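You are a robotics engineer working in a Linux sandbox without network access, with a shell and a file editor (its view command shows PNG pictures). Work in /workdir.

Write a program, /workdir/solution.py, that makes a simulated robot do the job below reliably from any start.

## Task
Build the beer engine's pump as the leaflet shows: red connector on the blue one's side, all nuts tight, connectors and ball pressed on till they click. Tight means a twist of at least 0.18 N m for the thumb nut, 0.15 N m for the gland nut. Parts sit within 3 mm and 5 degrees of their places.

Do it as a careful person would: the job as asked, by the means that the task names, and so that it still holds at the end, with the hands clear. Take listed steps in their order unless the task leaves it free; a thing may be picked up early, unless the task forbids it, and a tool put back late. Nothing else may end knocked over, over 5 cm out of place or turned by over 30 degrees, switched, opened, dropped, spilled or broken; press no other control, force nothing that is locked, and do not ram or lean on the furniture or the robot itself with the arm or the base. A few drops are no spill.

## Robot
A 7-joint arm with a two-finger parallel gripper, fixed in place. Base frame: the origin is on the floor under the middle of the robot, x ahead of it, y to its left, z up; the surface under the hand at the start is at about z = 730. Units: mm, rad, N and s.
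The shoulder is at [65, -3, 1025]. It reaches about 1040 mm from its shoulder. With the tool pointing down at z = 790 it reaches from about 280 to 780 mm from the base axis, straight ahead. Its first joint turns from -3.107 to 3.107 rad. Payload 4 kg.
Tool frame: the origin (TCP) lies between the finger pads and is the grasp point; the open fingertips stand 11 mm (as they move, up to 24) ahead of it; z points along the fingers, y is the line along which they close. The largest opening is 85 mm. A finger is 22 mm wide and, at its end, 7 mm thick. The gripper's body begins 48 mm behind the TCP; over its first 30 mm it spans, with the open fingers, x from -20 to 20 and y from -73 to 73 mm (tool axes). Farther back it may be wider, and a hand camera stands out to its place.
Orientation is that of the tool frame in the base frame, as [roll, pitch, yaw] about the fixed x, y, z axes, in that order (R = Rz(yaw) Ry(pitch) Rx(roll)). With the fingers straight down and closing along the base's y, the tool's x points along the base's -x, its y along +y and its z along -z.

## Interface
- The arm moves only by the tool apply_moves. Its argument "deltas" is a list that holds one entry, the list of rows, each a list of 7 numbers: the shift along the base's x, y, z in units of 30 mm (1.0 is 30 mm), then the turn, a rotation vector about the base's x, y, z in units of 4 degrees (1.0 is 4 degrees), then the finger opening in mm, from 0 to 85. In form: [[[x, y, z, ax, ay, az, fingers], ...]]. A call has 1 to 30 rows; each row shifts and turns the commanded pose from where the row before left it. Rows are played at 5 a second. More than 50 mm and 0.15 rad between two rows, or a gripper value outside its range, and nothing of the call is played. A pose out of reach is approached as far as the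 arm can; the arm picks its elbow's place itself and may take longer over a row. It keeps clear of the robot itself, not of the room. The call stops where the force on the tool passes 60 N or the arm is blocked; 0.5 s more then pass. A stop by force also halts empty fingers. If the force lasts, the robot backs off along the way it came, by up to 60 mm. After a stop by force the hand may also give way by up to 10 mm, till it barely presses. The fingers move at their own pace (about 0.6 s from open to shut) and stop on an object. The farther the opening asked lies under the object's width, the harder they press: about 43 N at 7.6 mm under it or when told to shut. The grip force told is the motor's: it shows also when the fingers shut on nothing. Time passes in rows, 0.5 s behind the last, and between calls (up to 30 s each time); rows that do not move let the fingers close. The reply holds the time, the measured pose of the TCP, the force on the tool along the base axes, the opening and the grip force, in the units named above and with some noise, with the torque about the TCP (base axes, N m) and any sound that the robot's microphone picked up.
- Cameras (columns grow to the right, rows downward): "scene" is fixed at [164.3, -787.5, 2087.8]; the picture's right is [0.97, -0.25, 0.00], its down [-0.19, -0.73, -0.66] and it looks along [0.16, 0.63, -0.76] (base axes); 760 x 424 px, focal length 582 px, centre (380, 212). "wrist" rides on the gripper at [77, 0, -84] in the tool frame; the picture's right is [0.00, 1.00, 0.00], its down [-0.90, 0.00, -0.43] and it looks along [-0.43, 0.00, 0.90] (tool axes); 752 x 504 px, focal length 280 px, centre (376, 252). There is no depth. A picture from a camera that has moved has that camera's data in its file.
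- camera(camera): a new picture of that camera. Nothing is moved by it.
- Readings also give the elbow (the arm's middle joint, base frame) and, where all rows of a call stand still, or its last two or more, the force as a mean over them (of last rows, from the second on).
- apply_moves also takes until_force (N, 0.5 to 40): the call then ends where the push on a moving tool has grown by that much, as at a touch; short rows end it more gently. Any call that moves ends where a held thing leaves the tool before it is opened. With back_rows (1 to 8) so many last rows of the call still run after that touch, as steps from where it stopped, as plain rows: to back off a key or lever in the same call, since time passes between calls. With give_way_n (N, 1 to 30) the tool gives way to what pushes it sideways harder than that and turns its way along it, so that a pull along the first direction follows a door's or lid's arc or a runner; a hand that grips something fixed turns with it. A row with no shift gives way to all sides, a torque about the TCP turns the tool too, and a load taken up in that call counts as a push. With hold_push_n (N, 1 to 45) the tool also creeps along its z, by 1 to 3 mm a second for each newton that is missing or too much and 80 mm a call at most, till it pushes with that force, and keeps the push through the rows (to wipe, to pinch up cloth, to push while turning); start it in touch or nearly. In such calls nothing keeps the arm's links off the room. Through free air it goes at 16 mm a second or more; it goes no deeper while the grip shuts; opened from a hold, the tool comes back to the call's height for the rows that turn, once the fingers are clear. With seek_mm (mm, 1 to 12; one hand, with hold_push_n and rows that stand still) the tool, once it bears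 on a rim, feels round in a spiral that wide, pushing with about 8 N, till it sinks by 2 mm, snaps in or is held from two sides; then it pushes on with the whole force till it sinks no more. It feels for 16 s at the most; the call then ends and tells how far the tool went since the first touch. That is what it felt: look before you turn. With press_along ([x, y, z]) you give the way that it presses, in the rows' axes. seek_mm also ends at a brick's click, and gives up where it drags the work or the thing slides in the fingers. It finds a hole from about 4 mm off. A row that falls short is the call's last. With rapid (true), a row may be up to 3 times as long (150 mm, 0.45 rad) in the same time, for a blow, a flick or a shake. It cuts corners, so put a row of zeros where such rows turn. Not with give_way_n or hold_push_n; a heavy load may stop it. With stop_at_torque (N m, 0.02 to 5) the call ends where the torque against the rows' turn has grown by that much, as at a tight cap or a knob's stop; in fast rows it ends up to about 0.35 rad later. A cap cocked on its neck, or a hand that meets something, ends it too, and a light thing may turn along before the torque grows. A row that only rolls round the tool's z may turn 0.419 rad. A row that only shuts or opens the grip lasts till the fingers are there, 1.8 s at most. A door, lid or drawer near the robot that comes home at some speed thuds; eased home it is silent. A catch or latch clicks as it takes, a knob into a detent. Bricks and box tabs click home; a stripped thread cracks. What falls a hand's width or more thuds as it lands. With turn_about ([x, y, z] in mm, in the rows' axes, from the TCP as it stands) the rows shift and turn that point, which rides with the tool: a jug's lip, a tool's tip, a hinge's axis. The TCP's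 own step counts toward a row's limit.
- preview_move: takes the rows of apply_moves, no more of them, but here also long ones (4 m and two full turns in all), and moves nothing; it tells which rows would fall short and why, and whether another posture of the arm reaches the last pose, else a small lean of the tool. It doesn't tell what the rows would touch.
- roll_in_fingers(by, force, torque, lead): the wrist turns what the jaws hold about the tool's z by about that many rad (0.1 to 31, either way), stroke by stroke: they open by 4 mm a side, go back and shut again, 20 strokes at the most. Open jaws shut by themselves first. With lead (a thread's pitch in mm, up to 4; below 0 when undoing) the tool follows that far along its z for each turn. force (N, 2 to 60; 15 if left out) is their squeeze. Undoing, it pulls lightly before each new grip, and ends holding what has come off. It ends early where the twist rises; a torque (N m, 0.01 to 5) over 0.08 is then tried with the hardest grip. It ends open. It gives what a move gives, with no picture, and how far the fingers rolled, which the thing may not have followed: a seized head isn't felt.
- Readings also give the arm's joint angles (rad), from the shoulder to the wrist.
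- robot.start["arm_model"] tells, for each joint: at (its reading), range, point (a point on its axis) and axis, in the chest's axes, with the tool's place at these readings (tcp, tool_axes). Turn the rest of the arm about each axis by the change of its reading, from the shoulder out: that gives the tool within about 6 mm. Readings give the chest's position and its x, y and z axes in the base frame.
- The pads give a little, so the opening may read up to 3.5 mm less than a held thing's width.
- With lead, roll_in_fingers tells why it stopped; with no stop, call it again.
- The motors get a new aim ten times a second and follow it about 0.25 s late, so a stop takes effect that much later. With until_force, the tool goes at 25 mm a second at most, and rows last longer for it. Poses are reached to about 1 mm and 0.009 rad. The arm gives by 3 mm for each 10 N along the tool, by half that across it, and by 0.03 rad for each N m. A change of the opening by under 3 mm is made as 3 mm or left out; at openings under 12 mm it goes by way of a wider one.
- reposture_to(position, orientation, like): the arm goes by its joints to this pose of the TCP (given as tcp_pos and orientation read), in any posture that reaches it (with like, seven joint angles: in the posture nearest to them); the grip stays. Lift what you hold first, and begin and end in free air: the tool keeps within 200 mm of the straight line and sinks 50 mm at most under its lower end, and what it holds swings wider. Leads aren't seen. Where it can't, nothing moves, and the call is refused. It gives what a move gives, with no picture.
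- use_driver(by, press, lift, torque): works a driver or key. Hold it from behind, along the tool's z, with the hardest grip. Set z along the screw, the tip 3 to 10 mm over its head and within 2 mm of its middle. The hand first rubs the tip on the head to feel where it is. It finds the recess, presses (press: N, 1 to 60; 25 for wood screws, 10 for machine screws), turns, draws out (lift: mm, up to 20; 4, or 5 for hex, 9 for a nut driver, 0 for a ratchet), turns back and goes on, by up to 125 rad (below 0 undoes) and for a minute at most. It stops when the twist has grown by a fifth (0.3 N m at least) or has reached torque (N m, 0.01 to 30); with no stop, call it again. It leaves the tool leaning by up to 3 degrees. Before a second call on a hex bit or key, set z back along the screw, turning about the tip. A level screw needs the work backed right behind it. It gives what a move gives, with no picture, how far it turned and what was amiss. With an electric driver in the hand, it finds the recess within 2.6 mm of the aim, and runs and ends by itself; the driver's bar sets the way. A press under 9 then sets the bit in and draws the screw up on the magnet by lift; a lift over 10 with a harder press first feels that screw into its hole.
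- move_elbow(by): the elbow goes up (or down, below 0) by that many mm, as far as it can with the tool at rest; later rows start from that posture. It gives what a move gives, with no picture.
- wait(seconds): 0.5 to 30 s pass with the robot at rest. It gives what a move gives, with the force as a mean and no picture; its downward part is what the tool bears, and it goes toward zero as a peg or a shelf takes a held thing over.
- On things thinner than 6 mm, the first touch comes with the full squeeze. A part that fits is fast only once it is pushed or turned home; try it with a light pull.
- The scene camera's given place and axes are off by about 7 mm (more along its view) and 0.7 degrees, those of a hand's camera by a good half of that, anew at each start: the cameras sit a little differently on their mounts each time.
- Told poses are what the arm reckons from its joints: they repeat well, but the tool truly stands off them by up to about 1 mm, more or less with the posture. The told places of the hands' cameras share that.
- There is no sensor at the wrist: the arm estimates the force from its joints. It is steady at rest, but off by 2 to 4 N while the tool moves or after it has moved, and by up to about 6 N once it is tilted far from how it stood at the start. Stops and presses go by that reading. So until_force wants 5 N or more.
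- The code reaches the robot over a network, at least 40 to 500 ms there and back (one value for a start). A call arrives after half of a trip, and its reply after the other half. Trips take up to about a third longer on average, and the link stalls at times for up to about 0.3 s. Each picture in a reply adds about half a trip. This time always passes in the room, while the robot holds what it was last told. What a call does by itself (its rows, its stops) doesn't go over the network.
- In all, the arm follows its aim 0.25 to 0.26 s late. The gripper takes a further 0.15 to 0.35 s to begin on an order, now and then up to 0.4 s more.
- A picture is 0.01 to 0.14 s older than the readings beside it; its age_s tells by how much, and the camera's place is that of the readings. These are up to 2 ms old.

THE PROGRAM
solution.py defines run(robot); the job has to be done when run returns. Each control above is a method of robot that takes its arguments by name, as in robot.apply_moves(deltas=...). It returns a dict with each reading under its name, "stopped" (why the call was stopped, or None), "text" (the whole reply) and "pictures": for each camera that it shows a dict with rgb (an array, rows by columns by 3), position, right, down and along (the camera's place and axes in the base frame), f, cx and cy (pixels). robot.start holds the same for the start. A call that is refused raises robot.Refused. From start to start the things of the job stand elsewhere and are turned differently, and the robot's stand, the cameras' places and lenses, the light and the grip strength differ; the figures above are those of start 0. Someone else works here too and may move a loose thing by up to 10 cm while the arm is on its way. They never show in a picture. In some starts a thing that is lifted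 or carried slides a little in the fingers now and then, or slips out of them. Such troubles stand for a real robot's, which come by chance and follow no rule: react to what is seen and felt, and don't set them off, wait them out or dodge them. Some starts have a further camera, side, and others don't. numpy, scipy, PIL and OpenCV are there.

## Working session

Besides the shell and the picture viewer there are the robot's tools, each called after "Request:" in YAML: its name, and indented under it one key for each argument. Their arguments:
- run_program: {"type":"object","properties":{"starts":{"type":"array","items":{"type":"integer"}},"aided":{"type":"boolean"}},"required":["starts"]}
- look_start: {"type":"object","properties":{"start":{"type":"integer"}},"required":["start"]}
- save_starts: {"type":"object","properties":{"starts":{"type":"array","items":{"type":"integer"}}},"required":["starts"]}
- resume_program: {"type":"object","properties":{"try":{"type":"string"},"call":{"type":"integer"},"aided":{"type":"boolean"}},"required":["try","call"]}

Start 0 reads:
time: 0.0
tcp_pos: [267.0, 374.6, 1036.4]
orientation: [3.14, 0.0, 3.141]
wrist_force: [0.0, 0.0, 0.0]
moment: [0.0, 0.0, 0.0]
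gripper_width: 85.1
grip_force: 0.0
joint angles: [1.037, 0.3, -0.035, 1.531, 0.01, 1.309, 2.068]
elbow: [128.0, 103.9, 1426.9]
chest position: [-0.0, -0.0, 1024.6]
chest axes: [[1.0, 0.0, 0.0], [0.0, 1.0, 0.0], [0.0, 0.0, 1.0]]
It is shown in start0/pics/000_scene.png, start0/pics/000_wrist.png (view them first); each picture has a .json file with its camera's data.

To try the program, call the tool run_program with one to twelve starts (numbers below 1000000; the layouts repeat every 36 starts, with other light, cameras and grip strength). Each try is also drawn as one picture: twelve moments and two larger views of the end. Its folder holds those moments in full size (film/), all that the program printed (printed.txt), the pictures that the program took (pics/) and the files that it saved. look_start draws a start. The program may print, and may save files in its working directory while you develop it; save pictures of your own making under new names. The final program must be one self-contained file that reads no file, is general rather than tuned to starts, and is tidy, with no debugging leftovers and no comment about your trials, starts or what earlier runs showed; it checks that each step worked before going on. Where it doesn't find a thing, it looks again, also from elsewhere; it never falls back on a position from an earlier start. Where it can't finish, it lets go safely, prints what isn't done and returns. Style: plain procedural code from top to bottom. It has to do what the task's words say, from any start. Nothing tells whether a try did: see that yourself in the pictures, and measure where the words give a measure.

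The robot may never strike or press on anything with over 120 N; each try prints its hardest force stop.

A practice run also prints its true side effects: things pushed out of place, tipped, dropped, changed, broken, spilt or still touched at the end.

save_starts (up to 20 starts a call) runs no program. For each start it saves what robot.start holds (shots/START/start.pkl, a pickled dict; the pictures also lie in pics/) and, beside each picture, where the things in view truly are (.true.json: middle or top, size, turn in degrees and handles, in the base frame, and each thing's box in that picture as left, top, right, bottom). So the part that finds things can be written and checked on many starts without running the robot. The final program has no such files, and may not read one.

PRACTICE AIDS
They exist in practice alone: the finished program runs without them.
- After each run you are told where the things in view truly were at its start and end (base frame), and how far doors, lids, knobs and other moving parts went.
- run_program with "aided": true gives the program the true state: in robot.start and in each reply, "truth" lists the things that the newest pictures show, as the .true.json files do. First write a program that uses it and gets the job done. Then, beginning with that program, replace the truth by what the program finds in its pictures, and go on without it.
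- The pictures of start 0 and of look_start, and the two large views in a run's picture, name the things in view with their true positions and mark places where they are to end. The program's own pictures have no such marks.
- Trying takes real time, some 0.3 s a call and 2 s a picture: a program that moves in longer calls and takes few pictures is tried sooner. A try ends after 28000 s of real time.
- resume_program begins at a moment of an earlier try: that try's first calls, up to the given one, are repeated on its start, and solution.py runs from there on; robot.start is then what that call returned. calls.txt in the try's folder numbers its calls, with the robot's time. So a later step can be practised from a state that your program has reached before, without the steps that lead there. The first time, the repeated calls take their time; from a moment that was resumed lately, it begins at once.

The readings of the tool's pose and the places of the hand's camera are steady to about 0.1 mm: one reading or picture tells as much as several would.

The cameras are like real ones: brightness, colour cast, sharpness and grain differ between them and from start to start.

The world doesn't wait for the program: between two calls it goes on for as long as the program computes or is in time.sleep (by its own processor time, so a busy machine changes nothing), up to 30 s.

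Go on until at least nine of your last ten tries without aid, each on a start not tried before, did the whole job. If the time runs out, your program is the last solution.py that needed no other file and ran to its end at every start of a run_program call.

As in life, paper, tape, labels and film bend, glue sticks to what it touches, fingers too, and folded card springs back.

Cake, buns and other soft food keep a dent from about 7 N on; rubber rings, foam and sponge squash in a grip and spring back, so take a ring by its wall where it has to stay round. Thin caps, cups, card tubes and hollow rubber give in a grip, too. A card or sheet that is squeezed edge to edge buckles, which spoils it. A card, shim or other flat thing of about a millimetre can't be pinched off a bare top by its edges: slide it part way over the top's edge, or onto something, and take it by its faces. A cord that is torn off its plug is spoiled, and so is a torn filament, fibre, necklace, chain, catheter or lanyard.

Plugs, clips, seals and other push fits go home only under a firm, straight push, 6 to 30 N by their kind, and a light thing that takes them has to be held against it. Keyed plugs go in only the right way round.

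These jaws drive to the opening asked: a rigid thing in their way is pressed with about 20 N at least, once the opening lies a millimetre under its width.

```bash
cd /workdir; ls -laR . | head -50; cat start0/pics/*.json; nproc; free -g; python3 -V; pip list 2>/dev/null
```

```text
.:
total 16
drwxr-xr-x  4 agent agent 4096 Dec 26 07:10 .
drwxr-xr-x 22 root  root  4096 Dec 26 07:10 ..
drwxr-xr-x  2 agent agent 4096 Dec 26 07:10 pics
drwxr-xr-x  3 agent agent 4096 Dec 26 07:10 start0

./pics:
total 8
drwxr-xr-x 2 agent agent 4096 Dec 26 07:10 .
drwxr-xr-x 4 agent agent 4096 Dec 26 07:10 ..

./start0:
total 12
drwxr-xr-x 3 agent agent 4096 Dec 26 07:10 .
drwxr-xr-x 4 agent agent 4096 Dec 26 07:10 ..
drwxr-xr-x 2 agent agent 4096 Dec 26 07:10 pics

./start0/pics:
total 960
drwxr-xr-x 2 agent agent   4096 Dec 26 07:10 .
drwxr-xr-x 3 agent agent   4096 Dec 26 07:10 ..
-rw-r--r-- 1 agent agent    196 Jan  1  1970 000_scene.json
-rw-r--r-- 1 agent agent 478536 Jan  1  1970 000_scene.png
-rw-r--r-- 1 agent agent    194 Jan  1  1970 000_wrist.json
-rw-r--r-- 1 agent agent 485025 Jan  1  1970 000_wrist.png
{"position": [164.3, -787.5, 2087.8], "right": [0.9684, -0.2493, 0.0], "down": [-0.1884, -0.7318, -0.655], "along": [0.1633, 0.6343, -0.7556], "f": 582.5, "cx": 380.0, "cy": 212.0, "age_s": 0.098}{"position": [189.9, 374.8, 1120.9], "right": [0.0005, 1.0, -0.0002], "down": [0.9019, -0.0004, 0.4319], "along": [0.4319, -0.0005, -0.9019], "f": 279.9, "cx": 376.0, "cy": 252.0, "age_s": 0.12}2
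               total        used        free      shared  buff/cache   available
Mem:               3           0           3           0           0           3
Swap:              0           0           0
Python 3.13.15
```

View /workdir/start0/pics/000_scene.png

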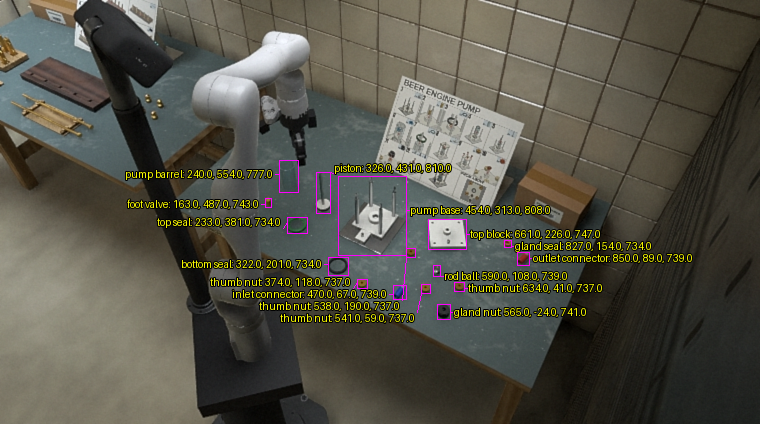

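View /workdir/start0/pics/000_wrist.png

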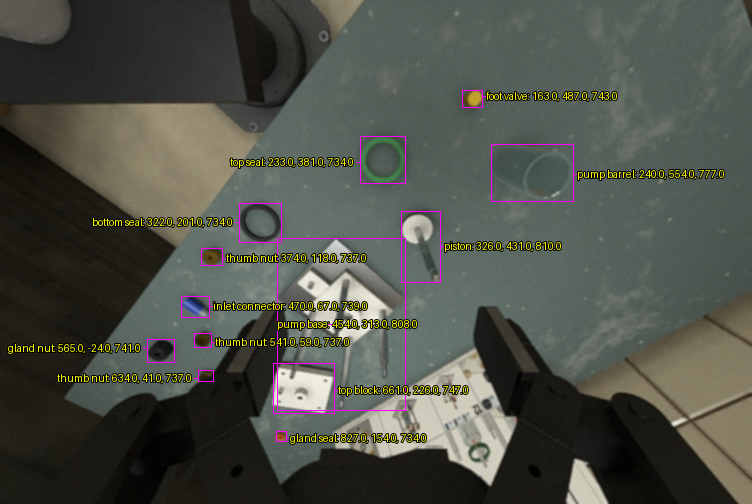

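Request:
save_starts:
  starts: [0,1,2,3,4,5,6,7,8,9,10,11,12,13,14,15,16,17,18,19]

```text
shots/0: start.pkl, pics/000_scene.true.json, pics/000_wrist.true.json
shots/1: start.pkl, pics/000_scene.true.json, pics/000_wrist.true.json
shots/2: start.pkl, pics/000_scene.true.json, pics/000_wrist.true.json
shots/3: start.pkl, pics/000_scene.true.json, pics/000_wrist.true.json
shots/4: start.pkl, pics/000_scene.true.json, pics/000_wrist.true.json, pics/000_side.true.json
shots/5: start.pkl, pics/000_scene.true.json, pics/000_wrist.true.json, pics/000_side.true.json
shots/6: start.pkl, pics/000_scene.true.json, pics/000_wrist.true.json
shots/7: start.pkl, pics/000_scene.true.json, pics/000_wrist.true.json
shots/8: start.pkl, pics/000_scene.true.json, pics/000_wrist.true.json
shots/9: start.pkl, pics/000_scene.true.json, pics/000_wrist.true.json
shots/10: start.pkl, pics/000_scene.true.json, pics/000_wrist.true.json
shots/11: start.pkl, pics/000_scene.true.json, pics/000_wrist.true.json
shots/12: start.pkl, pics/000_scene.true.json, pics/000_wrist.true.json
shots/13: start.pkl, pics/000_scene.true.json, pics/000_wrist.true.json, pics/000_side.true.json
shots/14: start.pkl, pics/000_scene.true.json, pics/000_wrist.true.json
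shots/15: start.pkl, pics/000_scene.true.json, pics/000_wrist.true.json, pics/000_side.true.json
shots/16: start.pkl, pics/000_scene.true.json, pics/000_wrist.true.json
shots/17: start.pkl, pics/000_scene.true.json, pics/000_wrist.true.json, pics/000_side.true.json
shots/18: start.pkl, pics/000_scene.true.json, pics/000_wrist.true.json
shots/19: start.pkl, pics/000_scene.true.json, pics/000_wrist.true.json
```

Request:
look_start:
  start: 1

```text
time: 0.0
tcp_pos: [476.9, 259.9, 1060.8]
orientation: [-3.14, 0.0, -3.141]
wrist_force: [0.0, 0.0, 0.0]
moment: [0.0, 0.0, 0.0]
gripper_width: 85.3
grip_force: 0.1
joint angles: [0.372, 0.461, -0.311, 1.234, 0.138, 1.468, 2.475]
elbow: [235.1, 61.9, 1402.1]
chest position: [0.3, 0.0, 1024.8]
chest axes: [[1.0, 0.0, 0.0], [0.0, 1.0, 0.0], [0.0, 0.0, 1.0]]
pictures: runs/002_start1/pics/000_scene.png, runs/002_start1/pics/000_wrist.png
```

Request:
save_starts:
  starts: [20,21,22,23,24,25,26,27,28,29,30,31,32,33,34,35]

```text
shots/20: start.pkl, pics/000_scene.true.json, pics/000_wrist.true.json, pics/000_side.true.json
shots/21: start.pkl, pics/000_scene.true.json, pics/000_wrist.true.json, pics/000_side.true.json
shots/22: start.pkl, pics/000_scene.true.json, pics/000_wrist.true.json
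shots/23: start.pkl, pics/000_scene.true.json, pics/000_wrist.true.json, pics/000_side.true.json
shots/24: start.pkl, pics/000_scene.true.json, pics/000_wrist.true.json
shots/25: start.pkl, pics/000_scene.true.json, pics/000_wrist.true.json, pics/000_side.true.json
shots/26: start.pkl, pics/000_scene.true.json, pics/000_wrist.true.json
shots/27: start.pkl, pics/000_scene.true.json, pics/000_wrist.true.json
shots/28: start.pkl, pics/000_scene.true.json, pics/000_wrist.true.json
shots/29: start.pkl, pics/000_scene.true.json, pics/000_wrist.true.json, pics/000_side.true.json
shots/30: start.pkl, pics/000_scene.true.json, pics/000_wrist.true.json
shots/31: start.pkl, pics/000_scene.true.json, pics/000_wrist.true.json
shots/32: start.pkl, pics/000_scene.true.json, pics/000_wrist.true.json
shots/33: start.pkl, pics/000_scene.true.json, pics/000_wrist.true.json
shots/34: start.pkl, pics/000_scene.true.json, pics/000_wrist.true.json
shots/35: start.pkl, pics/000_scene.true.json, pics/000_wrist.true.json
```

```bash
cd /workdir; ls -R shots/0 shots/4; cat shots/0/pics/000_scene.true.json; python3 -c "
import pickle
d=pickle.load(open('shots/0/start.pkl','rb'))
for k,v in d.items():
    if k!='pictures': print(k,':',v)
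for k,v in d['pictures'].items(): print(k,{a:(b.shape if hasattr(b,'shape') and a=='rgb' else b) for a,b in v.items()})
"; python3 -c "import numpy, scipy, cv2, PIL; print(numpy.__version__, scipy.__version__, cv2.__version__, PIL.__version__)"; python3 -c "import torch"; python3 -c "import sklearn"; python3 -c "import matplotlib"; which gcc g++ cc
```

```text
shots/0:
pics
start.pkl

shots/0/pics:
000_scene.json
000_scene.png
000_scene.true.json
000_wrist.json
000_wrist.png
000_wrist.true.json

shots/4:
pics
start.pkl

shots/4/pics:
000_scene.json
000_scene.png
000_scene.true.json
000_side.json
000_side.png
000_side.true.json
000_wrist.json
000_wrist.png
000_wrist.true.json
{"time_s": 0.0, "things": [{"name": "pump base", "centre": [454.0, 313.0, 808.0], "size": [150.0, 155.0, 156.0], "yaw": -45.0, "tilt": 0, "foot_top_z": [730.0, 886.0], "box": [338, 176, 406, 255]}, {"name": "foot valve", "centre": [163.0, 487.0, 743.0], "size": [16.0, 16.0, 27.0], "yaw": 89.0, "tilt": 0, "foot_top_z": [730.0, 757.0], "box": [265, 198, 271, 207]}, {"name": "bottom seal", "centre": [322.0, 201.0, 734.0], "size": [58.0, 58.0, 8.0], "yaw": 8.0, "tilt": 0, "foot_top_z": [730.0, 738.0], "box": [328, 257, 348, 275]}, {"name": "pump barrel", "centre": [240.0, 554.0, 777.0], "size": [51.0, 51.0, 95.0], "yaw": -149.0, "tilt": 0, "foot_top_z": [730.0, 825.0], "box": [279, 160, 298, 192]}, {"name": "piston", "centre": [326.0, 431.0, 810.0], "size": [42.0, 42.0, 160.0], "yaw": 6.0, "tilt": 0, "foot_top_z": [730.0, 889.0], "box": [316, 172, 330, 213]}, {"name": "top seal", "centre": [233.0, 381.0, 734.0], "size": [60.0, 60.0, 9.0], "yaw": -171.0, "tilt": 0, "foot_top_z": [730.0, 739.0], "box": [287, 217, 307, 233]}, {"name": "top block", "centre": [661.0, 226.0, 747.0], "size": [104.0, 104.0, 35.0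], "yaw": -14.0, "tilt": 0, "foot_top_z": [730.0, 765.0], "box": [428, 219, 466, 249]}, {"name": "gland seal", "centre": [827.0, 154.0, 734.0], "size": [20.0, 20.0, 9.0], "yaw": -123.0, "tilt": 0, "foot_top_z": [730.0, 739.0], "box": [504, 240, 511, 247]}, {"name": "thumb nut", "centre": [374.0, 118.0, 737.0], "size": [26.0, 26.0, 15.0], "yaw": 51.0, "tilt": 0, "foot_top_z": [730.0, 745.0], "box": [357, 279, 367, 288]}, {"name": "thumb nut", "centre": [538.0, 190.0, 737.0], "size": [26.0, 26.0, 15.0], "yaw": 18.0, "tilt": 0, "foot_top_z": [730.0, 745.0], "box": [406, 248, 415, 257]}, {"name": "thumb nut", "centre": [634.0, 41.0, 737.0], "size": [26.0, 26.0, 15.0], "yaw": -98.0, "tilt": 0, "foot_top_z": [730.0, 745.0], "box": [454, 282, 464, 291]}, {"name": "thumb nut", "centre": [541.0, 59.0, 737.0], "size": [26.0, 26.0, 15.0], "yaw": 58.0, "tilt": 0, "foot_top_z": [730.0, 745.0], "box": [421, 284, 430, 293]}, {"name": "gland nut", "centre": [565.0, -24.0, 741.0], "size": [35.0, 35.0, 21.0], "yaw": -83.0, "tilt": 0, "foot_top_z": [730.0, 751.0], "box": [437, 304, 450, 319]}, {"name": "rod ball", "centre": [590.0, 108.0, 739.0], "size": [21.0, 20.0, 33.0], "yaw": -22.0, "tilt": 84, "foot_top_z": [728.0, 751.0], "box": [433, 265, 440, 276]}, {"name": "inlet connector", "centre": [470.0, 67.0, 739.0], "size": [19.0, 18.0, 40.0], "yaw": 133.0, "tilt": 90, "foot_top_z": [730.0, 748.0], "box": [393, 285, 406, 299]}, {"name": "outlet connector", "centre": [850.0, 89.0, 739.0], "size": [19.0, 18.0, 40.0], "yaw": 123.0, "tilt": 90, "foot_top_z": [730.0, 748.0], "box": [517, 252, 529, 265]}]}stopped : None
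text : time: 0.0
tcp_pos: [267.0, 374.6, 1036.4]
orientation: [3.14, 0.0, 3.141]
wrist_force: [0.0, 0.0, 0.0]
moment: [0.0, 0.0, 0.0]
gripper_width: 85.1
grip_force: 0.0
joint angles: [1.037, 0.3, -0.035, 1.531, 0.01, 1.309, 2.068]
elbow: [128.0, 103.9, 1426.9]
chest position: [-0.0, -0.0, 1024.6]
chest axes: [[1.0, 0.0, 0.0], [0.0, 1.0, 0.0], [0.0, 0.0, 1.0]]
time : 0.0
tcp_pos : [267.0, 374.6, 1036.4]
orientation : [3.14, 0.0, 3.141]
wrist_force : [0.0, 0.0, 0.0]
moment : [0.0, 0.0, 0.0]
gripper_width : 85.1
grip_force : 0.0
joint angles : [1.037, 0.3, -0.035, 1.531, 0.01, 1.309, 2.068]
elbow : [128.0, 103.9, 1426.9]
chest position : [-0.0, -0.0, 1024.6]
chest axes : [[1.0, 0.0, 0.0], [0.0, 1.0, 0.0], [0.0, 0.0, 1.0]]
arm_model : {'at': [1.03655, 0.29985, -0.03543, 1.53118, 0.01065, 1.30952, 2.06856], 'range': [[-3.05433, 3.05433], [-2.19911, 2.19911], [-3.05433, 3.05433], [0.03491, 2.53073], [-3.05433, 3.05433], [-2.04204, 2.04204], [-3.05433, 3.05433]], 'point': [[60.0, 0.0, -128.4], [64.6, -2.7, 0.0], [101.8, 47.5, 201.0], [127.8, 104.0, 402.1], [218.3, 284.1, 348.5], [267.1, 374.1, 321.3], [267.0, 374.4, 153.8]], 'axis': [[0.0, 0.0, 1.0], [-0.8606, 0.5092, 0.0], [-0.1504, -0.2542, -0.9554], [-0.8774, 0.4797, 0.0105], [-0.4612, -0.8492, 0.2571], [-0.8787, 0.4773, 0.0002], [-0.0005, -0.0013, 1.0]], 'slides': [False, False, False, False, False, False, False], 'tcp': [267.0, 374.6, 11.8], 'tool_axes': [[-1.0, -0.0002, -0.0005], [-0.0002, 1.0, 0.0013], [0.0005, 0.0013, -1.0]]}
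scene {'position': array([ 164.3, -787.5, 2087.8]), 'right': array([ 0.9684, -0.2493,  0.    ]), 'down': array([-0.1884, -0.7318, -0.655 ]), 'along': array([ 0.1633,  0.6343, -0.7556]), 'f': 582.5, 'cx': 380.0, 'cy': 212.0, 'age_s': 0.098, 'rgb': (424, 760, 3)}
wrist {'position': array([ 189.9,  374.8, 1120.9]), 'right': array([ 5.e-04,  1.e+00, -2.e-04]), 'down': array([ 9.019e-01, -4.000e-04,  4.319e-01]), 'along': array([ 4.319e-01, -5.000e-04, -9.019e-01]), 'f': 279.9, 'cx': 376.0, 'cy': 252.0, 'age_s': 0.12, 'rgb': (504, 752, 3)}
2.3.5 1.16.1 4.12.0 12.3.0Traceback (most recent call last):
  File "<string>", line 1, in <module>
    import torch
ModuleNotFoundError: No module named 'torch'
Traceback (most recent call last):
  File "<string>", line 1, in <module>
    import sklearn
ModuleNotFoundError: No module named 'sklearn'
Traceback (most recent call last):
  File "<string>", line 1, in <module>
    import matplotlib
ModuleNotFoundError: No module named 'matplotlib'
which: no gcc in (/usr/local/sbin:/usr/local/bin:/usr/sbin:/usr/bin:/sbin:/bin)
which: no g++ in (/usr/local/sbin:/usr/local/bin:/usr/sbin:/usr/bin:/sbin:/bin)
which: no cc in (/usr/local/sbin:/usr/local/bin:/usr/sbin:/usr/bin:/sbin:/bin)
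```

View /workdir/runs/002_start1/pics/000_scene.png

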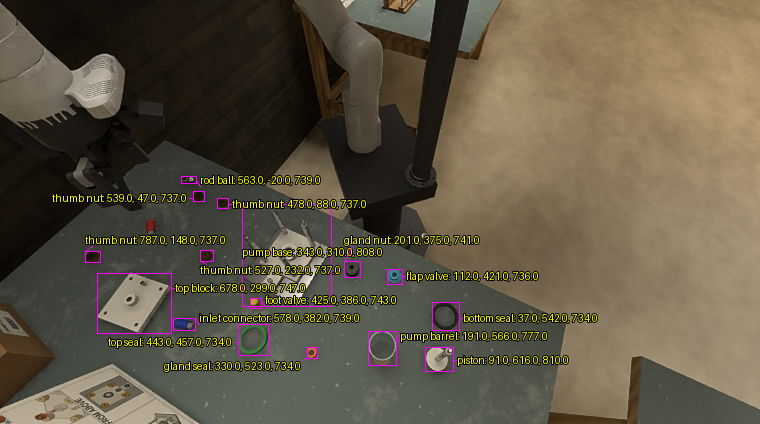

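```bash
cd /workdir; cat > tab.py <<'E'
import json,glob,pickle,numpy as np
from collections import defaultdict
allp=defaultdict(list)
for s in range(36):
    d=pickle.load(open(f'shots/{s}/start.pkl','rb'))
    th={}
    for f in glob.glob(f'shots/{s}/pics/*.true.json'):
        for t in json.load(open(f))['things']:
            th[(t['name'],tuple(t['centre']))]=t
    print(s,d['tcp_pos'],d['orientation'],d['chest position'],len(th),{k:(v['rgb'].shape[:2],v['f'],v['position'].round().tolist()) for k,v in d['pictures'].items()})
    for k,t in th.items(): allp[t['name']].append((s,t['centre'],t['size'],t['yaw'],t['tilt'],t['foot_top_z'],{a:b for a,b in t.items() if a not in('name','centre','size','yaw','tilt','foot_top_z','box')}))
for n,l in allp.items():
    c=np.array([x[1] for x in l])
    print(n,len(l),c.min(0),c.max(0),'r',np.hypot(c[:,0]-60,c[:,1]).min().round(),np.hypot(c[:,0]-60,c[:,1]).max().round(),set(tuple(x[2]) for x in l),set(x[4] for x in l),set(tuple(x[5]) for x in l),[x[6] for x in l if x[6]][:1])
for x in allp['pump base']: print(x[:4])
E
python3 tab.py
```

```text
0 [267.0, 374.6, 1036.4] [3.14, 0.0, 3.141] [-0.0, -0.0, 1024.6] 16 {'scene': ((424, 760), 582.5, [164.0, -788.0, 2088.0]), 'wrist': ((504, 752), 279.9, [190.0, 375.0, 1121.0])}
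1 [476.9, 259.9, 1060.8] [-3.14, 0.0, -3.141] [0.3, 0.0, 1024.8] 16 {'scene': ((424, 760), 308.4, [219.0, 646.0, 1444.0]), 'wrist': ((504, 752), 279.9, [400.0, 260.0, 1146.0])}
2 [459.1, 27.6, 1068.4] [3.141, 0.002, -3.141] [0.0, 0.1, 1024.8] 16 {'scene': ((424, 760), 239.6, [219.0, 646.0, 1444.0]), 'wrist': ((504, 752), 279.9, [382.0, 28.0, 1152.0])}
3 [523.0, -146.1, 1019.1] [3.141, 0.002, -3.14] [0.1, -0.0, 1024.8] 16 {'scene': ((424, 760), 260.5, [221.0, -496.0, 1444.0]), 'wrist': ((504, 752), 279.9, [446.0, -146.0, 1104.0])}
4 [346.7, 301.9, 1084.4] [3.14, 0.0, -3.141] [0.1, -0.2, 1024.7] 16 {'scene': ((424, 760), 281.0, [225.0, -497.0, 1446.0]), 'wrist': ((504, 752), 279.9, [270.0, 302.0, 1169.0]), 'side': ((376, 496), 197.0, [-5129.0, 5683.0, 1933.0])}
5 [196.9, 415.3, 1016.5] [3.14, 0.0, -3.14] [0.1, 0.0, 1024.9] 16 {'scene': ((424, 760), 227.3, [400.0, 650.0, 1283.0]), 'wrist': ((504, 752), 279.9, [120.0, 415.0, 1101.0]), 'side': ((376, 496), 211.5, [-5452.0, 6584.0, 1844.0])}
6 [369.3, 309.3, 1075.8] [3.141, 0.0, -3.142] [-0.0, 0.0, 1024.8] 16 {'scene': ((424, 760), 227.3, [401.0, -494.0, 1445.0]), 'wrist': ((504, 752), 279.9, [292.0, 310.0, 1160.0])}
7 [473.9, -38.9, 1071.6] [3.14, 0.002, 3.141] [0.1, -0.1, 1024.9] 16 {'scene': ((424, 760), 343.1, [224.0, 497.0, 1445.0]), 'wrist': ((504, 752), 279.9, [397.0, -39.0, 1156.0])}
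8 [370.4, 273.0, 1083.2] [-3.141, 0.002, -3.141] [0.2, 0.0, 1024.7] 16 {'scene': ((424, 760), 232.2, [224.0, 649.0, 1444.0]), 'wrist': ((504, 752), 279.9, [293.0, 273.0, 1168.0])}
9 [458.2, 39.1, 1051.2] [3.141, 0.0, -3.141] [-0.1, -0.1, 1024.8] 16 {'scene': ((424, 760), 260.8, [401.0, -646.0, 1444.0]), 'wrist': ((504, 752), 279.9, [381.0, 39.0, 1136.0])}
10 [452.5, 80.5, 1063.7] [-3.142, 0.0, -3.141] [0.0, 0.0, 1024.7] 16 {'scene': ((424, 760), 289.0, [56.0, 647.0, 1287.0]), 'wrist': ((504, 752), 279.9, [375.0, 80.0, 1148.0])}
11 [7.4, 459.4, 1055.6] [3.142, 0.0, -3.138] [-0.2, 0.1, 1024.8] 16 {'scene': ((424, 760), 227.3, [51.0, 649.0, 1439.0]), 'wrist': ((504, 752), 279.9, [-70.0, 459.0, 1140.0])}
12 [209.3, 409.2, 985.3] [3.14, 0.002, 3.141] [0.1, 0.0, 1024.7] 16 {'scene': ((424, 760), 582.5, [378.0, -402.0, 1864.0]), 'wrist': ((504, 752), 279.9, [133.0, 410.0, 1068.0])}
13 [87.2, 411.8, 982.9] [3.142, 0.0, -3.141] [0.1, -0.1, 1024.7] 16 {'scene': ((424, 760), 582.5, [302.0, -400.0, 1807.0]), 'wrist': ((504, 752), 279.9, [10.0, 412.0, 1067.0]), 'side': ((376, 496), 219.7, [-5144.0, 5056.0, 1812.0])}
14 [273.2, 369.8, 1059.1] [-3.141, 0.0, 3.142] [0.1, 0.1, 1024.7] 16 {'scene': ((424, 760), 582.5, [398.0, -447.0, 2098.0]), 'wrist': ((504, 752), 279.9, [196.0, 370.0, 1144.0])}
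15 [470.1, 272.8, 1048.5] [3.142, 0.0, -3.141] [-0.0, 0.0, 1024.8] 16 {'scene': ((424, 760), 283.4, [50.0, 644.0, 1445.0]), 'wrist': ((504, 752), 279.9, [393.0, 273.0, 1133.0]), 'side': ((376, 496), 160.3, [-1434.0, 2010.0, 2196.0])}
16 [356.3, 290.8, 1030.5] [-3.141, 0.002, 3.142] [-0.1, 0.0, 1024.9] 16 {'scene': ((424, 760), 346.1, [399.0, 499.0, 1443.0]), 'wrist': ((504, 752), 279.9, [279.0, 291.0, 1115.0])}
17 [440.6, 131.9, 1055.6] [-3.141, 0.0, 3.14] [0.1, -0.2, 1024.8] 16 {'scene': ((424, 760), 253.5, [219.0, 646.0, 1444.0]), 'wrist': ((504, 752), 279.9, [364.0, 132.0, 1140.0]), 'side': ((376, 496), 223.8, [-5608.0, 6730.0, 1888.0])}
18 [423.2, 178.1, 1011.8] [-3.141, -0.002, -3.14] [-0.0, -0.1, 1024.8] 16 {'scene': ((424, 760), 274.4, [222.0, 500.0, 1443.0]), 'wrist': ((504, 752), 279.9, [347.0, 178.0, 1096.0])}
19 [151.4, 438.9, 1061.5] [3.142, 0.0, 3.142] [-0.0, 0.1, 1024.7] 16 {'scene': ((424, 760), 289.9, [399.0, 648.0, 1443.0]), 'wrist': ((504, 752), 279.9, [75.0, 439.0, 1146.0])}
20 [186.4, 411.2, 1050.1] [3.141, 0.0, 3.142] [0.0, -0.1, 1024.9] 16 {'scene': ((424, 760), 330.7, [221.0, 498.0, 1443.0]), 'wrist': ((504, 752), 279.9, [109.0, 411.0, 1134.0]), 'side': ((376, 496), 255.1, [-6166.0, 7028.0, 2004.0])}
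21 [400.7, 291.1, 1090.3] [-3.141, 0.0, -3.141] [0.2, 0.1, 1024.8] 16 {'scene': ((424, 760), 289.7, [220.0, 647.0, 1443.0]), 'wrist': ((504, 752), 279.9, [324.0, 291.0, 1174.0]), 'side': ((376, 496), 251.1, [-6120.0, 6842.0, 2125.0])}
22 [458.4, 17.9, 1045.0] [-3.141, 0.002, -3.142] [-0.1, 0.1, 1024.8] 16 {'scene': ((424, 760), 320.7, [225.0, -497.0, 1286.0]), 'wrist': ((504, 752), 279.9, [382.0, 18.0, 1129.0])}
23 [182.9, 422.1, 1025.5] [-3.142, 0.0, -3.142] [0.1, -0.0, 1024.6] 16 {'scene': ((424, 760), 288.3, [396.0, -495.0, 1445.0]), 'wrist': ((504, 752), 279.9, [106.0, 422.0, 1110.0]), 'side': ((376, 496), 474.4, [-358.0, -548.0, 1760.0])}
24 [395.7, 191.1, 1026.4] [-3.141, 0.0, -3.142] [-0.0, -0.1, 1024.7] 16 {'scene': ((424, 760), 336.8, [56.0, -647.0, 1446.0]), 'wrist': ((504, 752), 279.9, [319.0, 191.0, 1111.0])}
25 [266.2, 374.8, 1060.6] [-3.142, 0.0, 3.142] [-0.2, 0.0, 1024.7] 16 {'scene': ((424, 760), 227.3, [400.0, 647.0, 1284.0]), 'wrist': ((504, 752), 279.9, [190.0, 375.0, 1145.0]), 'side': ((376, 496), 255.6, [-6304.0, 4978.0, 1915.0])}
26 [458.0, 175.1, 1074.4] [-3.142, 0.0, -3.142] [-0.1, -0.2, 1024.9] 16 {'scene': ((424, 760), 269.8, [54.0, 498.0, 1444.0]), 'wrist': ((504, 752), 279.9, [381.0, 175.0, 1159.0])}
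27 [136.9, 350.2, 1088.0] [-3.14, -0.002, 3.141] [0.1, 0.0, 1024.9] 16 {'scene': ((424, 760), 227.3, [398.0, 646.0, 1284.0]), 'wrist': ((504, 752), 279.9, [60.0, 350.0, 1173.0])}
28 [457.4, 237.8, 1080.2] [-3.142, 0.0, -3.141] [-0.1, 0.2, 1024.8] 16 {'scene': ((424, 760), 303.6, [398.0, 647.0, 1444.0]), 'wrist': ((504, 752), 279.9, [380.0, 238.0, 1165.0])}
29 [163.5, 406.2, 1091.3] [3.142, 0.0, 3.141] [-0.0, -0.2, 1025.0] 16 {'scene': ((424, 760), 227.3, [226.0, -646.0, 1287.0]), 'wrist': ((504, 752), 279.9, [87.0, 406.0, 1176.0]), 'side': ((376, 496), 198.2, [-5087.0, 5180.0, 1902.0])}
30 [468.9, 275.2, 1020.8] [3.142, 0.0, 3.141] [-0.1, 0.1, 1024.8] 16 {'scene': ((424, 760), 272.1, [52.0, 498.0, 1443.0]), 'wrist': ((504, 752), 279.9, [392.0, 276.0, 1105.0])}
31 [193.9, 417.1, 1001.5] [3.141, 0.002, -3.141] [-0.3, -0.1, 1024.8] 16 {'scene': ((424, 760), 582.5, [-97.0, -797.0, 2048.0]), 'wrist': ((504, 752), 279.9, [117.0, 417.0, 1086.0])}
32 [441.7, 128.5, 1050.1] [3.141, 0.0, 3.142] [0.2, 0.1, 1024.8] 16 {'scene': ((424, 760), 318.1, [224.0, 648.0, 1444.0]), 'wrist': ((504, 752), 279.9, [365.0, 128.0, 1134.0])}
33 [445.7, 310.9, 1038.6] [3.142, 0.0, 3.141] [0.0, -0.1, 1024.8] 16 {'scene': ((424, 760), 227.3, [400.0, -497.0, 1284.0]), 'wrist': ((504, 752), 279.9, [369.0, 311.0, 1123.0])}
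34 [184.7, 443.3, 1007.9] [3.141, 0.0, 3.141] [-0.0, -0.1, 1024.7] 16 {'scene': ((424, 760), 235.2, [398.0, 500.0, 1443.0]), 'wrist': ((504, 752), 279.9, [108.0, 444.0, 1092.0])}
35 [462.0, -61.8, 1079.7] [3.142, 0.0, -3.14] [-0.0, -0.1, 1024.7] 16 {'scene': ((424, 760), 314.5, [56.0, -496.0, 1287.0]), 'wrist': ((504, 752), 279.9, [386.0, -62.0, 1164.0])}
pump base 36 [ 343. -122.  808.] [652. 540. 808.] r 371.0 712.0 {(150.0, 155.0, 156.0)} {0} {(730.0, 886.0)} []
foot valve 36 [ -10. -153.  743.] [623. 754. 743.] r 234.0 817.0 {(16.0, 16.0, 27.0)} {0} {(730.0, 757.0)} []
bottom seal 36 [ 37. 119. 734.] [675. 764. 734.] r 315.0 793.0 {(58.0, 58.0, 8.0)} {0} {(730.0, 738.0)} []
pump barrel 36 [ 52.  30. 777.] [640. 761. 777.] r 351.0 841.0 {(51.0, 51.0, 95.0)} {0} {(730.0, 825.0)} []
piston 36 [ 18. -56. 810.] [663. 853. 810.] r 421.0 893.0 {(42.0, 42.0, 160.0)} {0} {(730.0, 889.0)} []
top seal 36 [ 29. 145. 734.] [797. 731. 734.] r 349.0 810.0 {(60.0, 60.0, 9.0)} {0} {(730.0, 739.0)} []
top block 36 [ 386. -359.  747.] [816. 591. 747.] r 416.0 845.0 {(104.0, 104.0, 35.0)} {0} {(730.0, 765.0)} []
gland seal 33 [ 166. -450.  734.] [827. 538. 734.] r 299.0 782.0 {(20.0, 20.0, 9.0)} {0} {(730.0, 739.0)} []
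thumb nut 143 [ 164. -462.  737.] [861. 686. 737.] r 242.0 809.0 {(26.0, 26.0, 15.0)} {0} {(730.0, 745.0)} []
gland nut 36 [ 201. -518.  741.] [813. 466. 741.] r 312.0 780.0 {(35.0, 35.0, 21.0)} {0} {(730.0, 751.0)} []
rod ball 35 [ 306. -417.  739.] [857. 385. 739.] r 327.0 806.0 {(21.0, 20.0, 33.0)} {84} {(728.0, 751.0)} []
inlet connector 36 [ 294. -436.  739.] [789. 424. 739.] r 372.0 730.0 {(19.0, 18.0, 40.0)} {90} {(730.0, 748.0)} []
outlet connector 6 [ 421. -336.  739.] [850. 250. 739.] r 387.0 795.0 {(19.0, 18.0, 40.0)} {90} {(730.0, 748.0)} []
flap valve 35 [  0.  25. 736.] [758. 857. 736.] r 277.0 926.0 {(35.0, 35.0, 12.0)} {0} {(730.0, 742.0)} []
(0, [454.0, 313.0, 808.0], [150.0, 155.0, 156.0], -45.0)
(1, [343.0, 310.0, 808.0], [150.0, 155.0, 156.0], 136.0)
(2, [519.0, 467.0, 808.0], [150.0, 155.0, 156.0], 26.0)
(3, [490.0, -41.0, 808.0], [150.0, 155.0, 156.0], -99.0)
(4, [536.0, 424.0, 808.0], [150.0, 155.0, 156.0], 132.0)
(5, [479.0, 523.0, 808.0], [150.0, 155.0, 156.0], -58.0)
(6, [468.0, 39.0, 808.0], [150.0, 155.0, 156.0], 85.0)
(7, [590.0, 9.0, 808.0], [150.0, 155.0, 156.0], 17.0)
(8, [517.0, 361.0, 808.0], [150.0, 155.0, 156.0], -19.0)
(9, [423.0, -79.0, 808.0], [150.0, 155.0, 156.0], 102.0)
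(10, [508.0, -57.0, 808.0], [150.0, 155.0, 156.0], 19.0)
(11, [347.0, 407.0, 808.0], [150.0, 155.0, 156.0], -47.0)
(12, [371.0, 462.0, 808.0], [150.0, 155.0, 156.0], -129.0)
(13, [353.0, 294.0, 808.0], [150.0, 155.0, 156.0], -46.0)
(14, [422.0, 297.0, 808.0], [150.0, 155.0, 156.0], -138.0)
(15, [508.0, 51.0, 808.0], [150.0, 155.0, 156.0], 97.0)
(16, [431.0, 443.0, 808.0], [150.0, 155.0, 156.0], -143.0)
(17, [510.0, 388.0, 808.0], [150.0, 155.0, 156.0], -25.0)
(18, [414.0, 434.0, 808.0], [150.0, 155.0, 156.0], -116.0)
(19, [384.0, 384.0, 808.0], [150.0, 155.0, 156.0], -45.0)
(20, [415.0, 312.0, 808.0], [150.0, 155.0, 156.0], -78.0)
(21, [427.0, 490.0, 808.0], [150.0, 155.0, 156.0], -48.0)
(22, [581.0, 90.0, 808.0], [150.0, 155.0, 156.0], 86.0)
(23, [514.0, 380.0, 808.0], [150.0, 155.0, 156.0], 40.0)
(24, [578.0, -122.0, 808.0], [150.0, 155.0, 156.0], -92.0)
(25, [524.0, 540.0, 808.0], [150.0, 155.0, 156.0], -140.0)
(26, [344.0, 535.0, 808.0], [150.0, 155.0, 156.0], -44.0)
(27, [355.0, 356.0, 808.0], [150.0, 155.0, 156.0], -45.0)
(28, [382.0, 268.0, 808.0], [150.0, 155.0, 156.0], -12.0)
(29, [432.0, 413.0, 808.0], [150.0, 155.0, 156.0], 126.0)
(30, [399.0, 438.0, 808.0], [150.0, 155.0, 156.0], 104.0)
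(31, [489.0, 429.0, 808.0], [150.0, 155.0, 156.0], 126.0)
(32, [451.0, 212.0, 808.0], [150.0, 155.0, 156.0], 146.0)
(33, [494.0, 66.0, 808.0], [150.0, 155.0, 156.0], 93.0)
(34, [535.0, 366.0, 808.0], [150.0, 155.0, 156.0], -44.0)
(35, [652.0, 58.0, 808.0], [150.0, 155.0, 156.0], -174.0)
```

```bash
cd /workdir; python3 -c "
from PIL import Image
ims=[Image.open(f'shots/{s}/pics/000_scene.png') for s in (12,13,14,31)]
W=Image.new('RGB',(1520,848))
for i,m in enumerate(ims): W.paste(m,((i%2)*760,(i//2)*424))
W.save('/tmp/a.png')
ims=[Image.open(f'shots/{s}/pics/000_wrist.png') for s in (1,2,3,7)]
W=Image.new('RGB',(1504,1008))
for i,m in enumerate(ims): W.paste(m,((i%2)*752,(i//2)*504))
W.save('/tmp/b.png')
"
```

```text
(no output)
```

View /tmp/a.png

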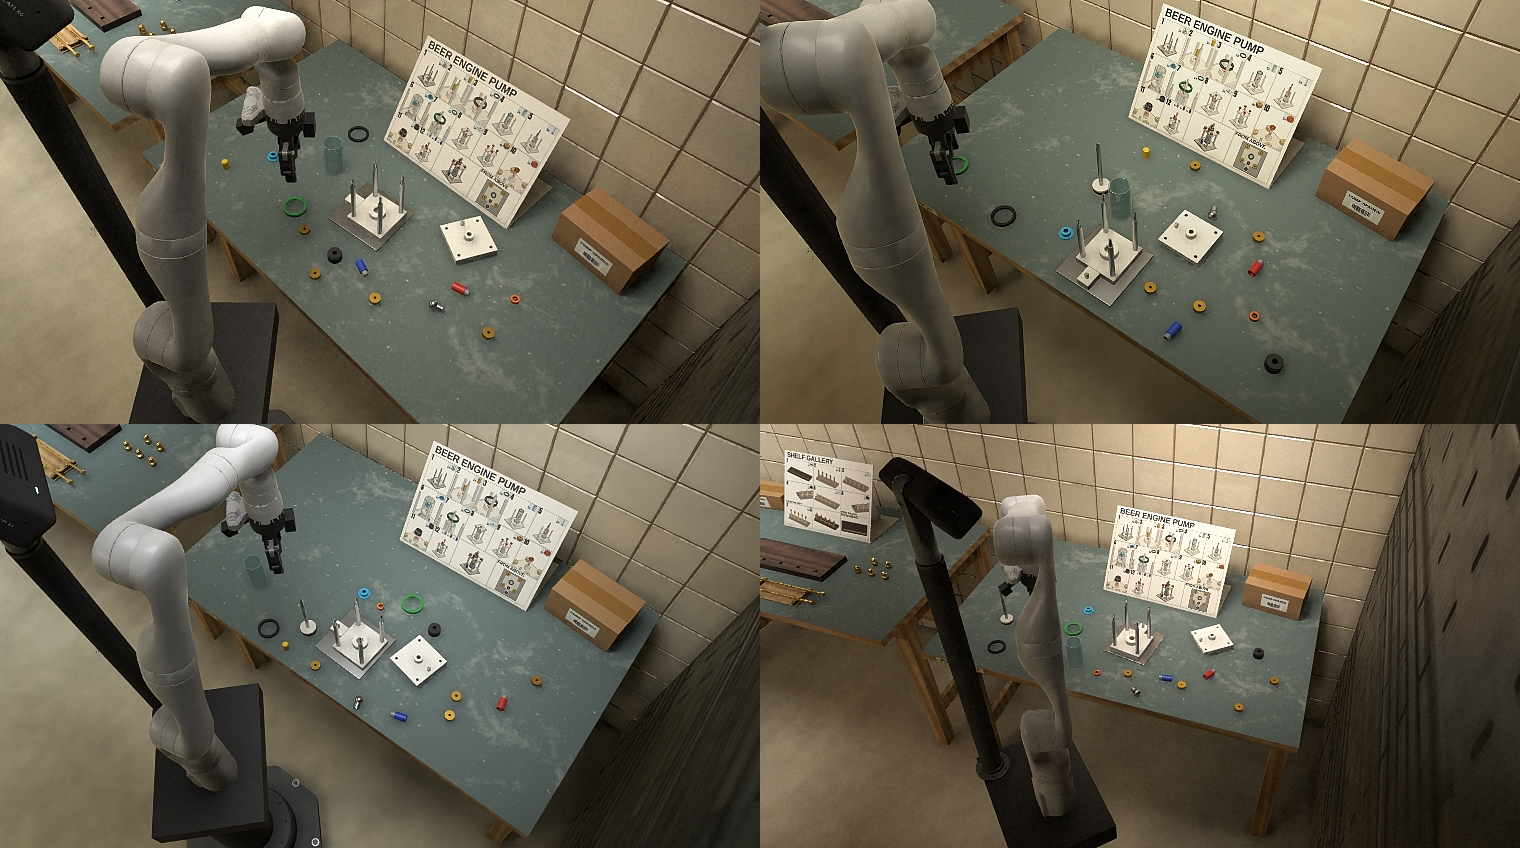

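View /tmp/b.png

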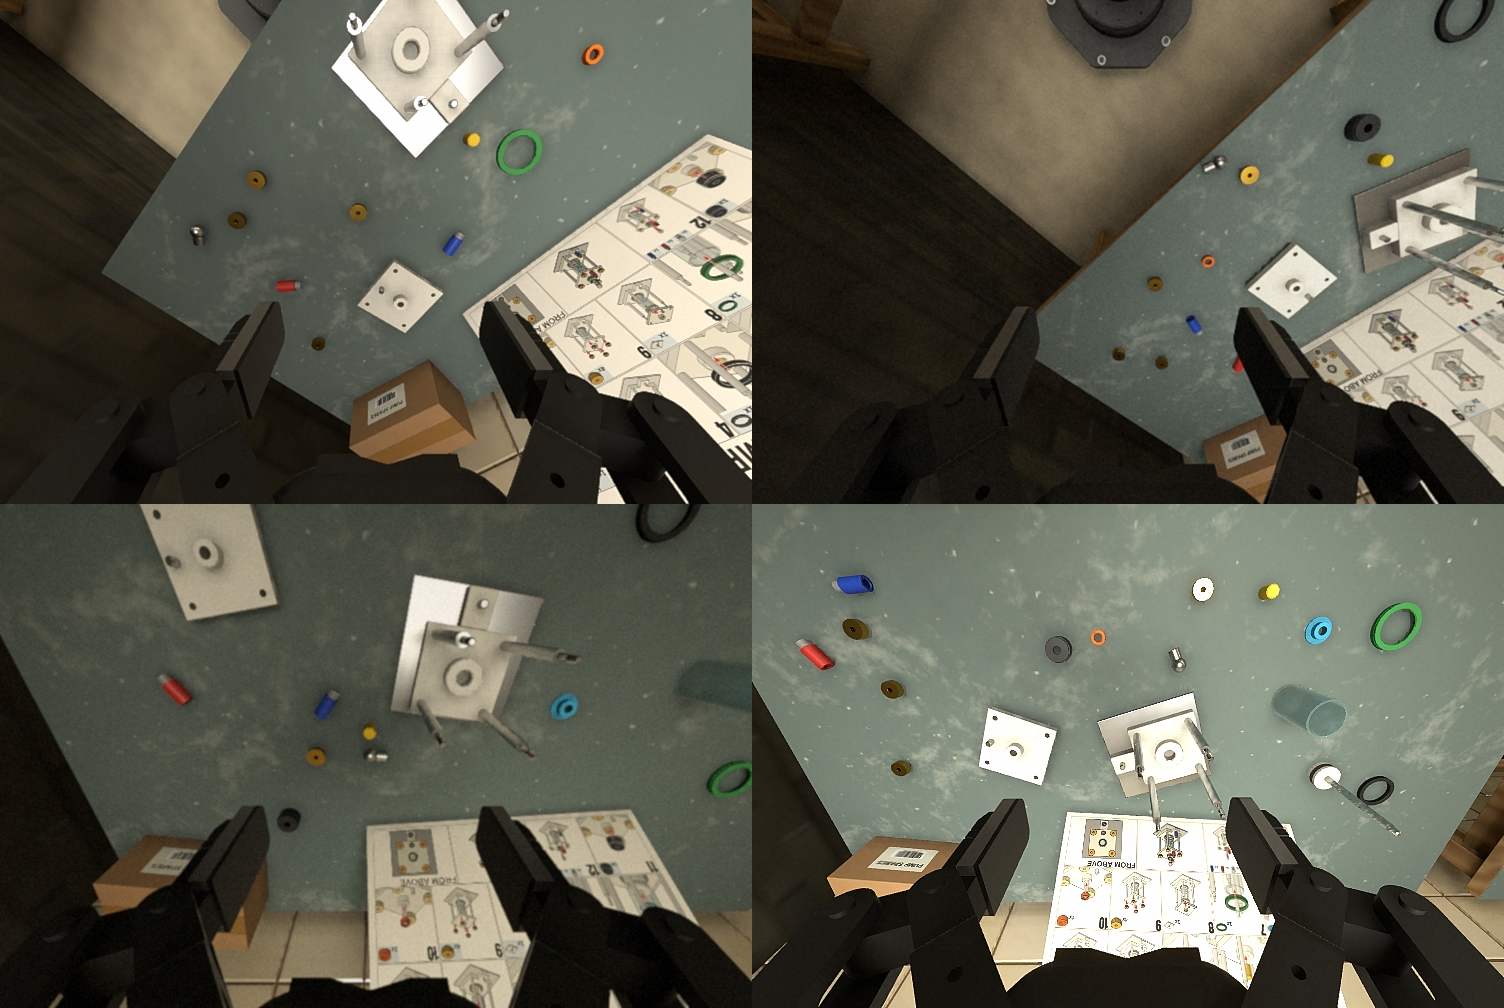

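```bash
mkdir -p /workdir/dev; cd /workdir; cat > dev/lib0.py <<'E'
import numpy as np, time
from scipy.spatial.transform import Rotation as Rot
from PIL import Image
S={}
def upd(r):
    S['r']=r; S['p']=np.array(r['tcp_pos'],float); S['R']=Rot.from_euler('xyz',r['orientation']).as_matrix(); return r
def Rz(a): return Rot.from_euler('z',a).as_matrix()
DOWN=np.diag([-1.,1,-1])
def rows_to(p0,R0,p,R,g,step=45,rstep=0.14):
    d=np.asarray(p,float)-p0; w=Rot.from_matrix(R@R0.T).as_rotvec()
    n=max(1,int(np.ceil(max(np.linalg.norm(d)/step,np.linalg.norm(w)/rstep))))
    return [list(d/n/30)+list(np.degrees(w)/n/4)+[g] for _ in range(n)]
def go(robot,p,R,g,step=45,**k):
    rows=rows_to(S['p'],S['R'],p,R,g,step)
    for i in range(0,len(rows),30):
        r=upd(robot.apply_moves(deltas=[[[float(x) for x in row] for row in rows[i:i+30]]],**k))
        if r['stopped']: print('STOP',r['stopped']); break
    return r
CAM=np.array([77,0,-84.]); 
CA=np.array([-0.4319,0,0.9019]); CD=np.array([-0.9019,0,-0.4319]); CR=np.array([0,1.,0])
def tool_for_cam(pos,along,right):
    along=np.array(along,float); along/=np.linalg.norm(along)
    right=np.array(right,float); right-=along*(right@along); right/=np.linalg.norm(right)
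    down=np.cross(along,right)
    R=np.c_[right,down,along]@np.c_[CR,CD,CA].T
    return np.array(pos)-R@CAM,R
def hit(pic,u,v,z):
    d=pic['right']*(u-pic['cx'])/pic['f']+pic['down']*(v-pic['cy'])/pic['f']+pic['along']
    return pic['position']+d*(z-pic['position'][2])/d[2]
E
python3 -c "
exec(open('dev/lib0.py').read())
import pickle
d=pickle.load(open('shots/7/start.pkl','rb')); p=d['pictures']['wrist']
print(hit(p,314,308,730),hit(p,540,320,730))
d=pickle.load(open('shots/3/start.pkl','rb')); p=d['pictures']['wrist']
print(hit(p,367,322,730),hit(p,631,306,730))
for s,pts in ((12,[(385,140),(508,228),(428,37),(570,118)]),):
  d=pickle.load(open('shots/12/start.pkl','rb')); p=d['pictures']['scene']
  a,b=hit(p,*pts[0],730),hit(p,*pts[1],730); print(a,b,np.linalg.norm(a-b))
  for z in (900,950,1000,1050): 
    c,e=hit(p,*pts[2],z),hit(p,*pts[3],z); print(z,c,e,np.linalg.norm(c-e),(c-a)@(b-a)/np.linalg.norm(a-b),(e-b)@(b-a)/np.linalg.norm(a-b))
"; cat shots/7/pics/000_wrist.true.json
```

```text
[ 715.25458306 -154.56658115  730.        ] [744.00168804 273.95900614 730.        ]
[ 755.42067522 -161.13366535  730.        ] [721.83562917 269.51294216 730.        ]
[389.43422596 710.97866027 730.        ] [683.83822406 417.69583152 730.        ] 415.5580967013851
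900 [505.35500093 932.00688417 900.        ] [827.86582733 617.73188289 900.        ] 450.31323495108904 -73.86751304112326 -39.139742168199184
950 [498.75600689 862.8092652  950.        ] [804.5425631  564.83145337 950.        ] 426.96158410317906 -29.70593045420404 -18.32839125387462
1000 [ 492.15701286  793.61164623 1000.        ] [ 781.21929888  511.93102385 1000.        ] 403.6099332552698 14.45565213271487 2.4829596604503243
1050 [ 485.55801883  724.41402727 1050.        ] [ 757.89603465  459.03059433 1050.        ] 380.2582824073601 58.617234719633906 23.29431057477488
{"time_s": 0.0, "things": [{"name": "pump base", "centre": [590.0, 9.0, 808.0], "size": [150.0, 155.0, 156.0], "yaw": 17.0, "tilt": 0, "foot_top_z": [730.0, 886.0], "box": [345, 188, 474, 329]}, {"name": "foot valve", "centre": [367.0, 143.0, 743.0], "size": [16.0, 16.0, 27.0], "yaw": -155.0, "tilt": 0, "foot_top_z": [730.0, 757.0], "box": [506, 80, 528, 96]}, {"name": "bottom seal", "centre": [675.0, 404.0, 734.0], "size": [58.0, 58.0, 8.0], "yaw": -121.0, "tilt": 0, "foot_top_z": [730.0, 738.0], "box": [605, 272, 642, 302]}, {"name": "pump barrel", "centre": [511.0, 210.0, 777.0], "size": [51.0, 51.0, 95.0], "yaw": -114.0, "tilt": 0, "foot_top_z": [730.0, 825.0], "box": [519, 180, 597, 235]}, {"name": "piston", "centre": [638.0, 295.0, 810.0], "size": [42.0, 42.0, 160.0], "yaw": -16.0, "tilt": 0, "foot_top_z": [730.0, 889.0], "box": [555, 258, 650, 333]}, {"name": "flap valve", "centre": [413.0, 227.0, 736.0], "size": [35.0, 35.0, 12.0], "yaw": 86.0, "tilt": 0, "foot_top_z": [730.0, 742.0], "box": [553, 113, 580, 140]}, {"name": "top seal", "centre": [409.0, 331.0, 734.0], "size": [60.0, 60.0, 9.0], "yaw": 172.0, "tilt": 0, "foot_top_z": [730.0, 739.0], "box": [618, 98, 670, 147]}, {"name": "top block",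 "centre": [582.0, -215.0, 747.0], "size": [104.0, 104.0, 35.0], "yaw": -21.0, "tilt": 0, "foot_top_z": [730.0, 765.0], "box": [227, 202, 306, 281]}, {"name": "gland seal", "centre": [420.0, -78.0, 734.0], "size": [20.0, 20.0, 9.0], "yaw": -77.0, "tilt": 0, "foot_top_z": [730.0, 739.0], "box": [339, 126, 354, 142]}, {"name": "thumb nut", "centre": [621.0, -420.0, 737.0], "size": [26.0, 26.0, 15.0], "yaw": -89.0, "tilt": 0, "foot_top_z": [730.0, 745.0], "box": [139, 256, 159, 272]}, {"name": "thumb nut", "centre": [408.0, -405.0, 737.0], "size": [26.0, 26.0, 15.0], "yaw": -7.0, "tilt": 0, "foot_top_z": [730.0, 745.0], "box": [90, 115, 117, 136]}, {"name": "thumb nut", "centre": [364.0, 59.0, 737.0], "size": [26.0, 26.0, 15.0], "yaw": -123.0, "tilt": 0, "foot_top_z": [730.0, 745.0], "box": [439, 74, 461, 98]}, {"name": "thumb nut", "centre": [489.0, -386.0, 737.0], "size": [26.0, 26.0, 15.0], "yaw": 156.0, "tilt": 0, "foot_top_z": [730.0, 745.0], "box": [129, 176, 152, 195]}, {"name": "gland nut", "centre": [435.0, -134.0, 741.0], "size": [35.0, 35.0, 21.0], "yaw": 38.0, "tilt": 0, "foot_top_z": [730.0, 751.0], "box": [293, 132, 321, 159]}, {"name": "rod ball", "centre": [451.0, 33.0, 739.0], "size": [21.0, 20.0, 33.0], "yaw": 114.0, "tilt": 84, "foot_top_z": [728.0, 751.0], "box": [416, 143, 435, 169]}, {"name": "inlet connector", "centre": [356.0, -389.0, 739.0], "size": [19.0, 18.0, 40.0], "yaw": 5.0, "tilt": 90, "foot_top_z": [730.0, 748.0], "box": [80, 71, 122, 90]}]}
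```

```bash
cd /workdir; python3 -c "
exec(open('dev/lib0.py').read())
import pickle
d=pickle.load(open('shots/13/start.pkl','rb')); p=d['pictures']['scene']
print(hit(p,370,118,730),hit(p,511,188,730))
import json
for t in json.load(open('shots/13/pics/000_scene.true.json'))['things']: print(t['name'],t['centre'],t['yaw'])
"
cat > dev/p1.py <<'E'
def run(robot):
    upd(robot.start)
    p=robot.start['pictures']['scene']
    a,b=hit(p,370,118,730),hit(p,511,188,730)
    u=(b-a)/np.linalg.norm(b-a); back=np.cross([0,0,1],u)
    if back@a<0: back=-back
    l=np.radians(27)
    up=back*np.sin(l)+np.array([0,0,np.cos(l)]); n=np.cross(u,up)
    print(a,b,u,up,n)
    for h,ang,ss in ((215,45,(70,210,350)),(130,55,(350,210,70)),(70,62,(70,210,350))):
        for s in ss:
            t=a+u*s+up*h
            al=back*np.cos(np.radians(ang))-np.array([0,0,np.sin(np.radians(ang))])
            pos,R=tool_for_cam(t-al*185,al,-u)
            r=go(robot,pos,R,85)
            print(pos,r['text'])
            r=robot.camera(camera='wrist')
    print(r.keys())
E
cat dev/lib0.py dev/p1.py > solution.py
```

```text
[457.12780913 726.10850579 730.        ] [755.47439397 433.35267526 730.        ]
pump base [353.0, 294.0, 808.0] -46.0
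foot valve [498.0, 595.0, 743.0] -128.0
bottom seal [140.0, 463.0, 734.0] 146.0
pump barrel [410.0, 432.0, 777.0] 20.0
piston [374.0, 504.0, 810.0] 154.0
flap valve [278.0, 391.0, 736.0] 128.0
top seal [29.0, 642.0, 734.0] 36.0
top block [550.0, 324.0, 747.0] -137.0
gland seal [636.0, 115.0, 734.0] -40.0
thumb nut [609.0, 533.0, 737.0] 101.0
thumb nut [530.0, 153.0, 737.0] 158.0
thumb nut [439.0, 213.0, 737.0] 54.0
thumb nut [700.0, 300.0, 737.0] 157.0
gland nut [642.0, 9.0, 741.0] 37.0
rod ball [616.0, 385.0, 739.0] -27.0
inlet connector [464.0, 109.0, 739.0] -51.0
```

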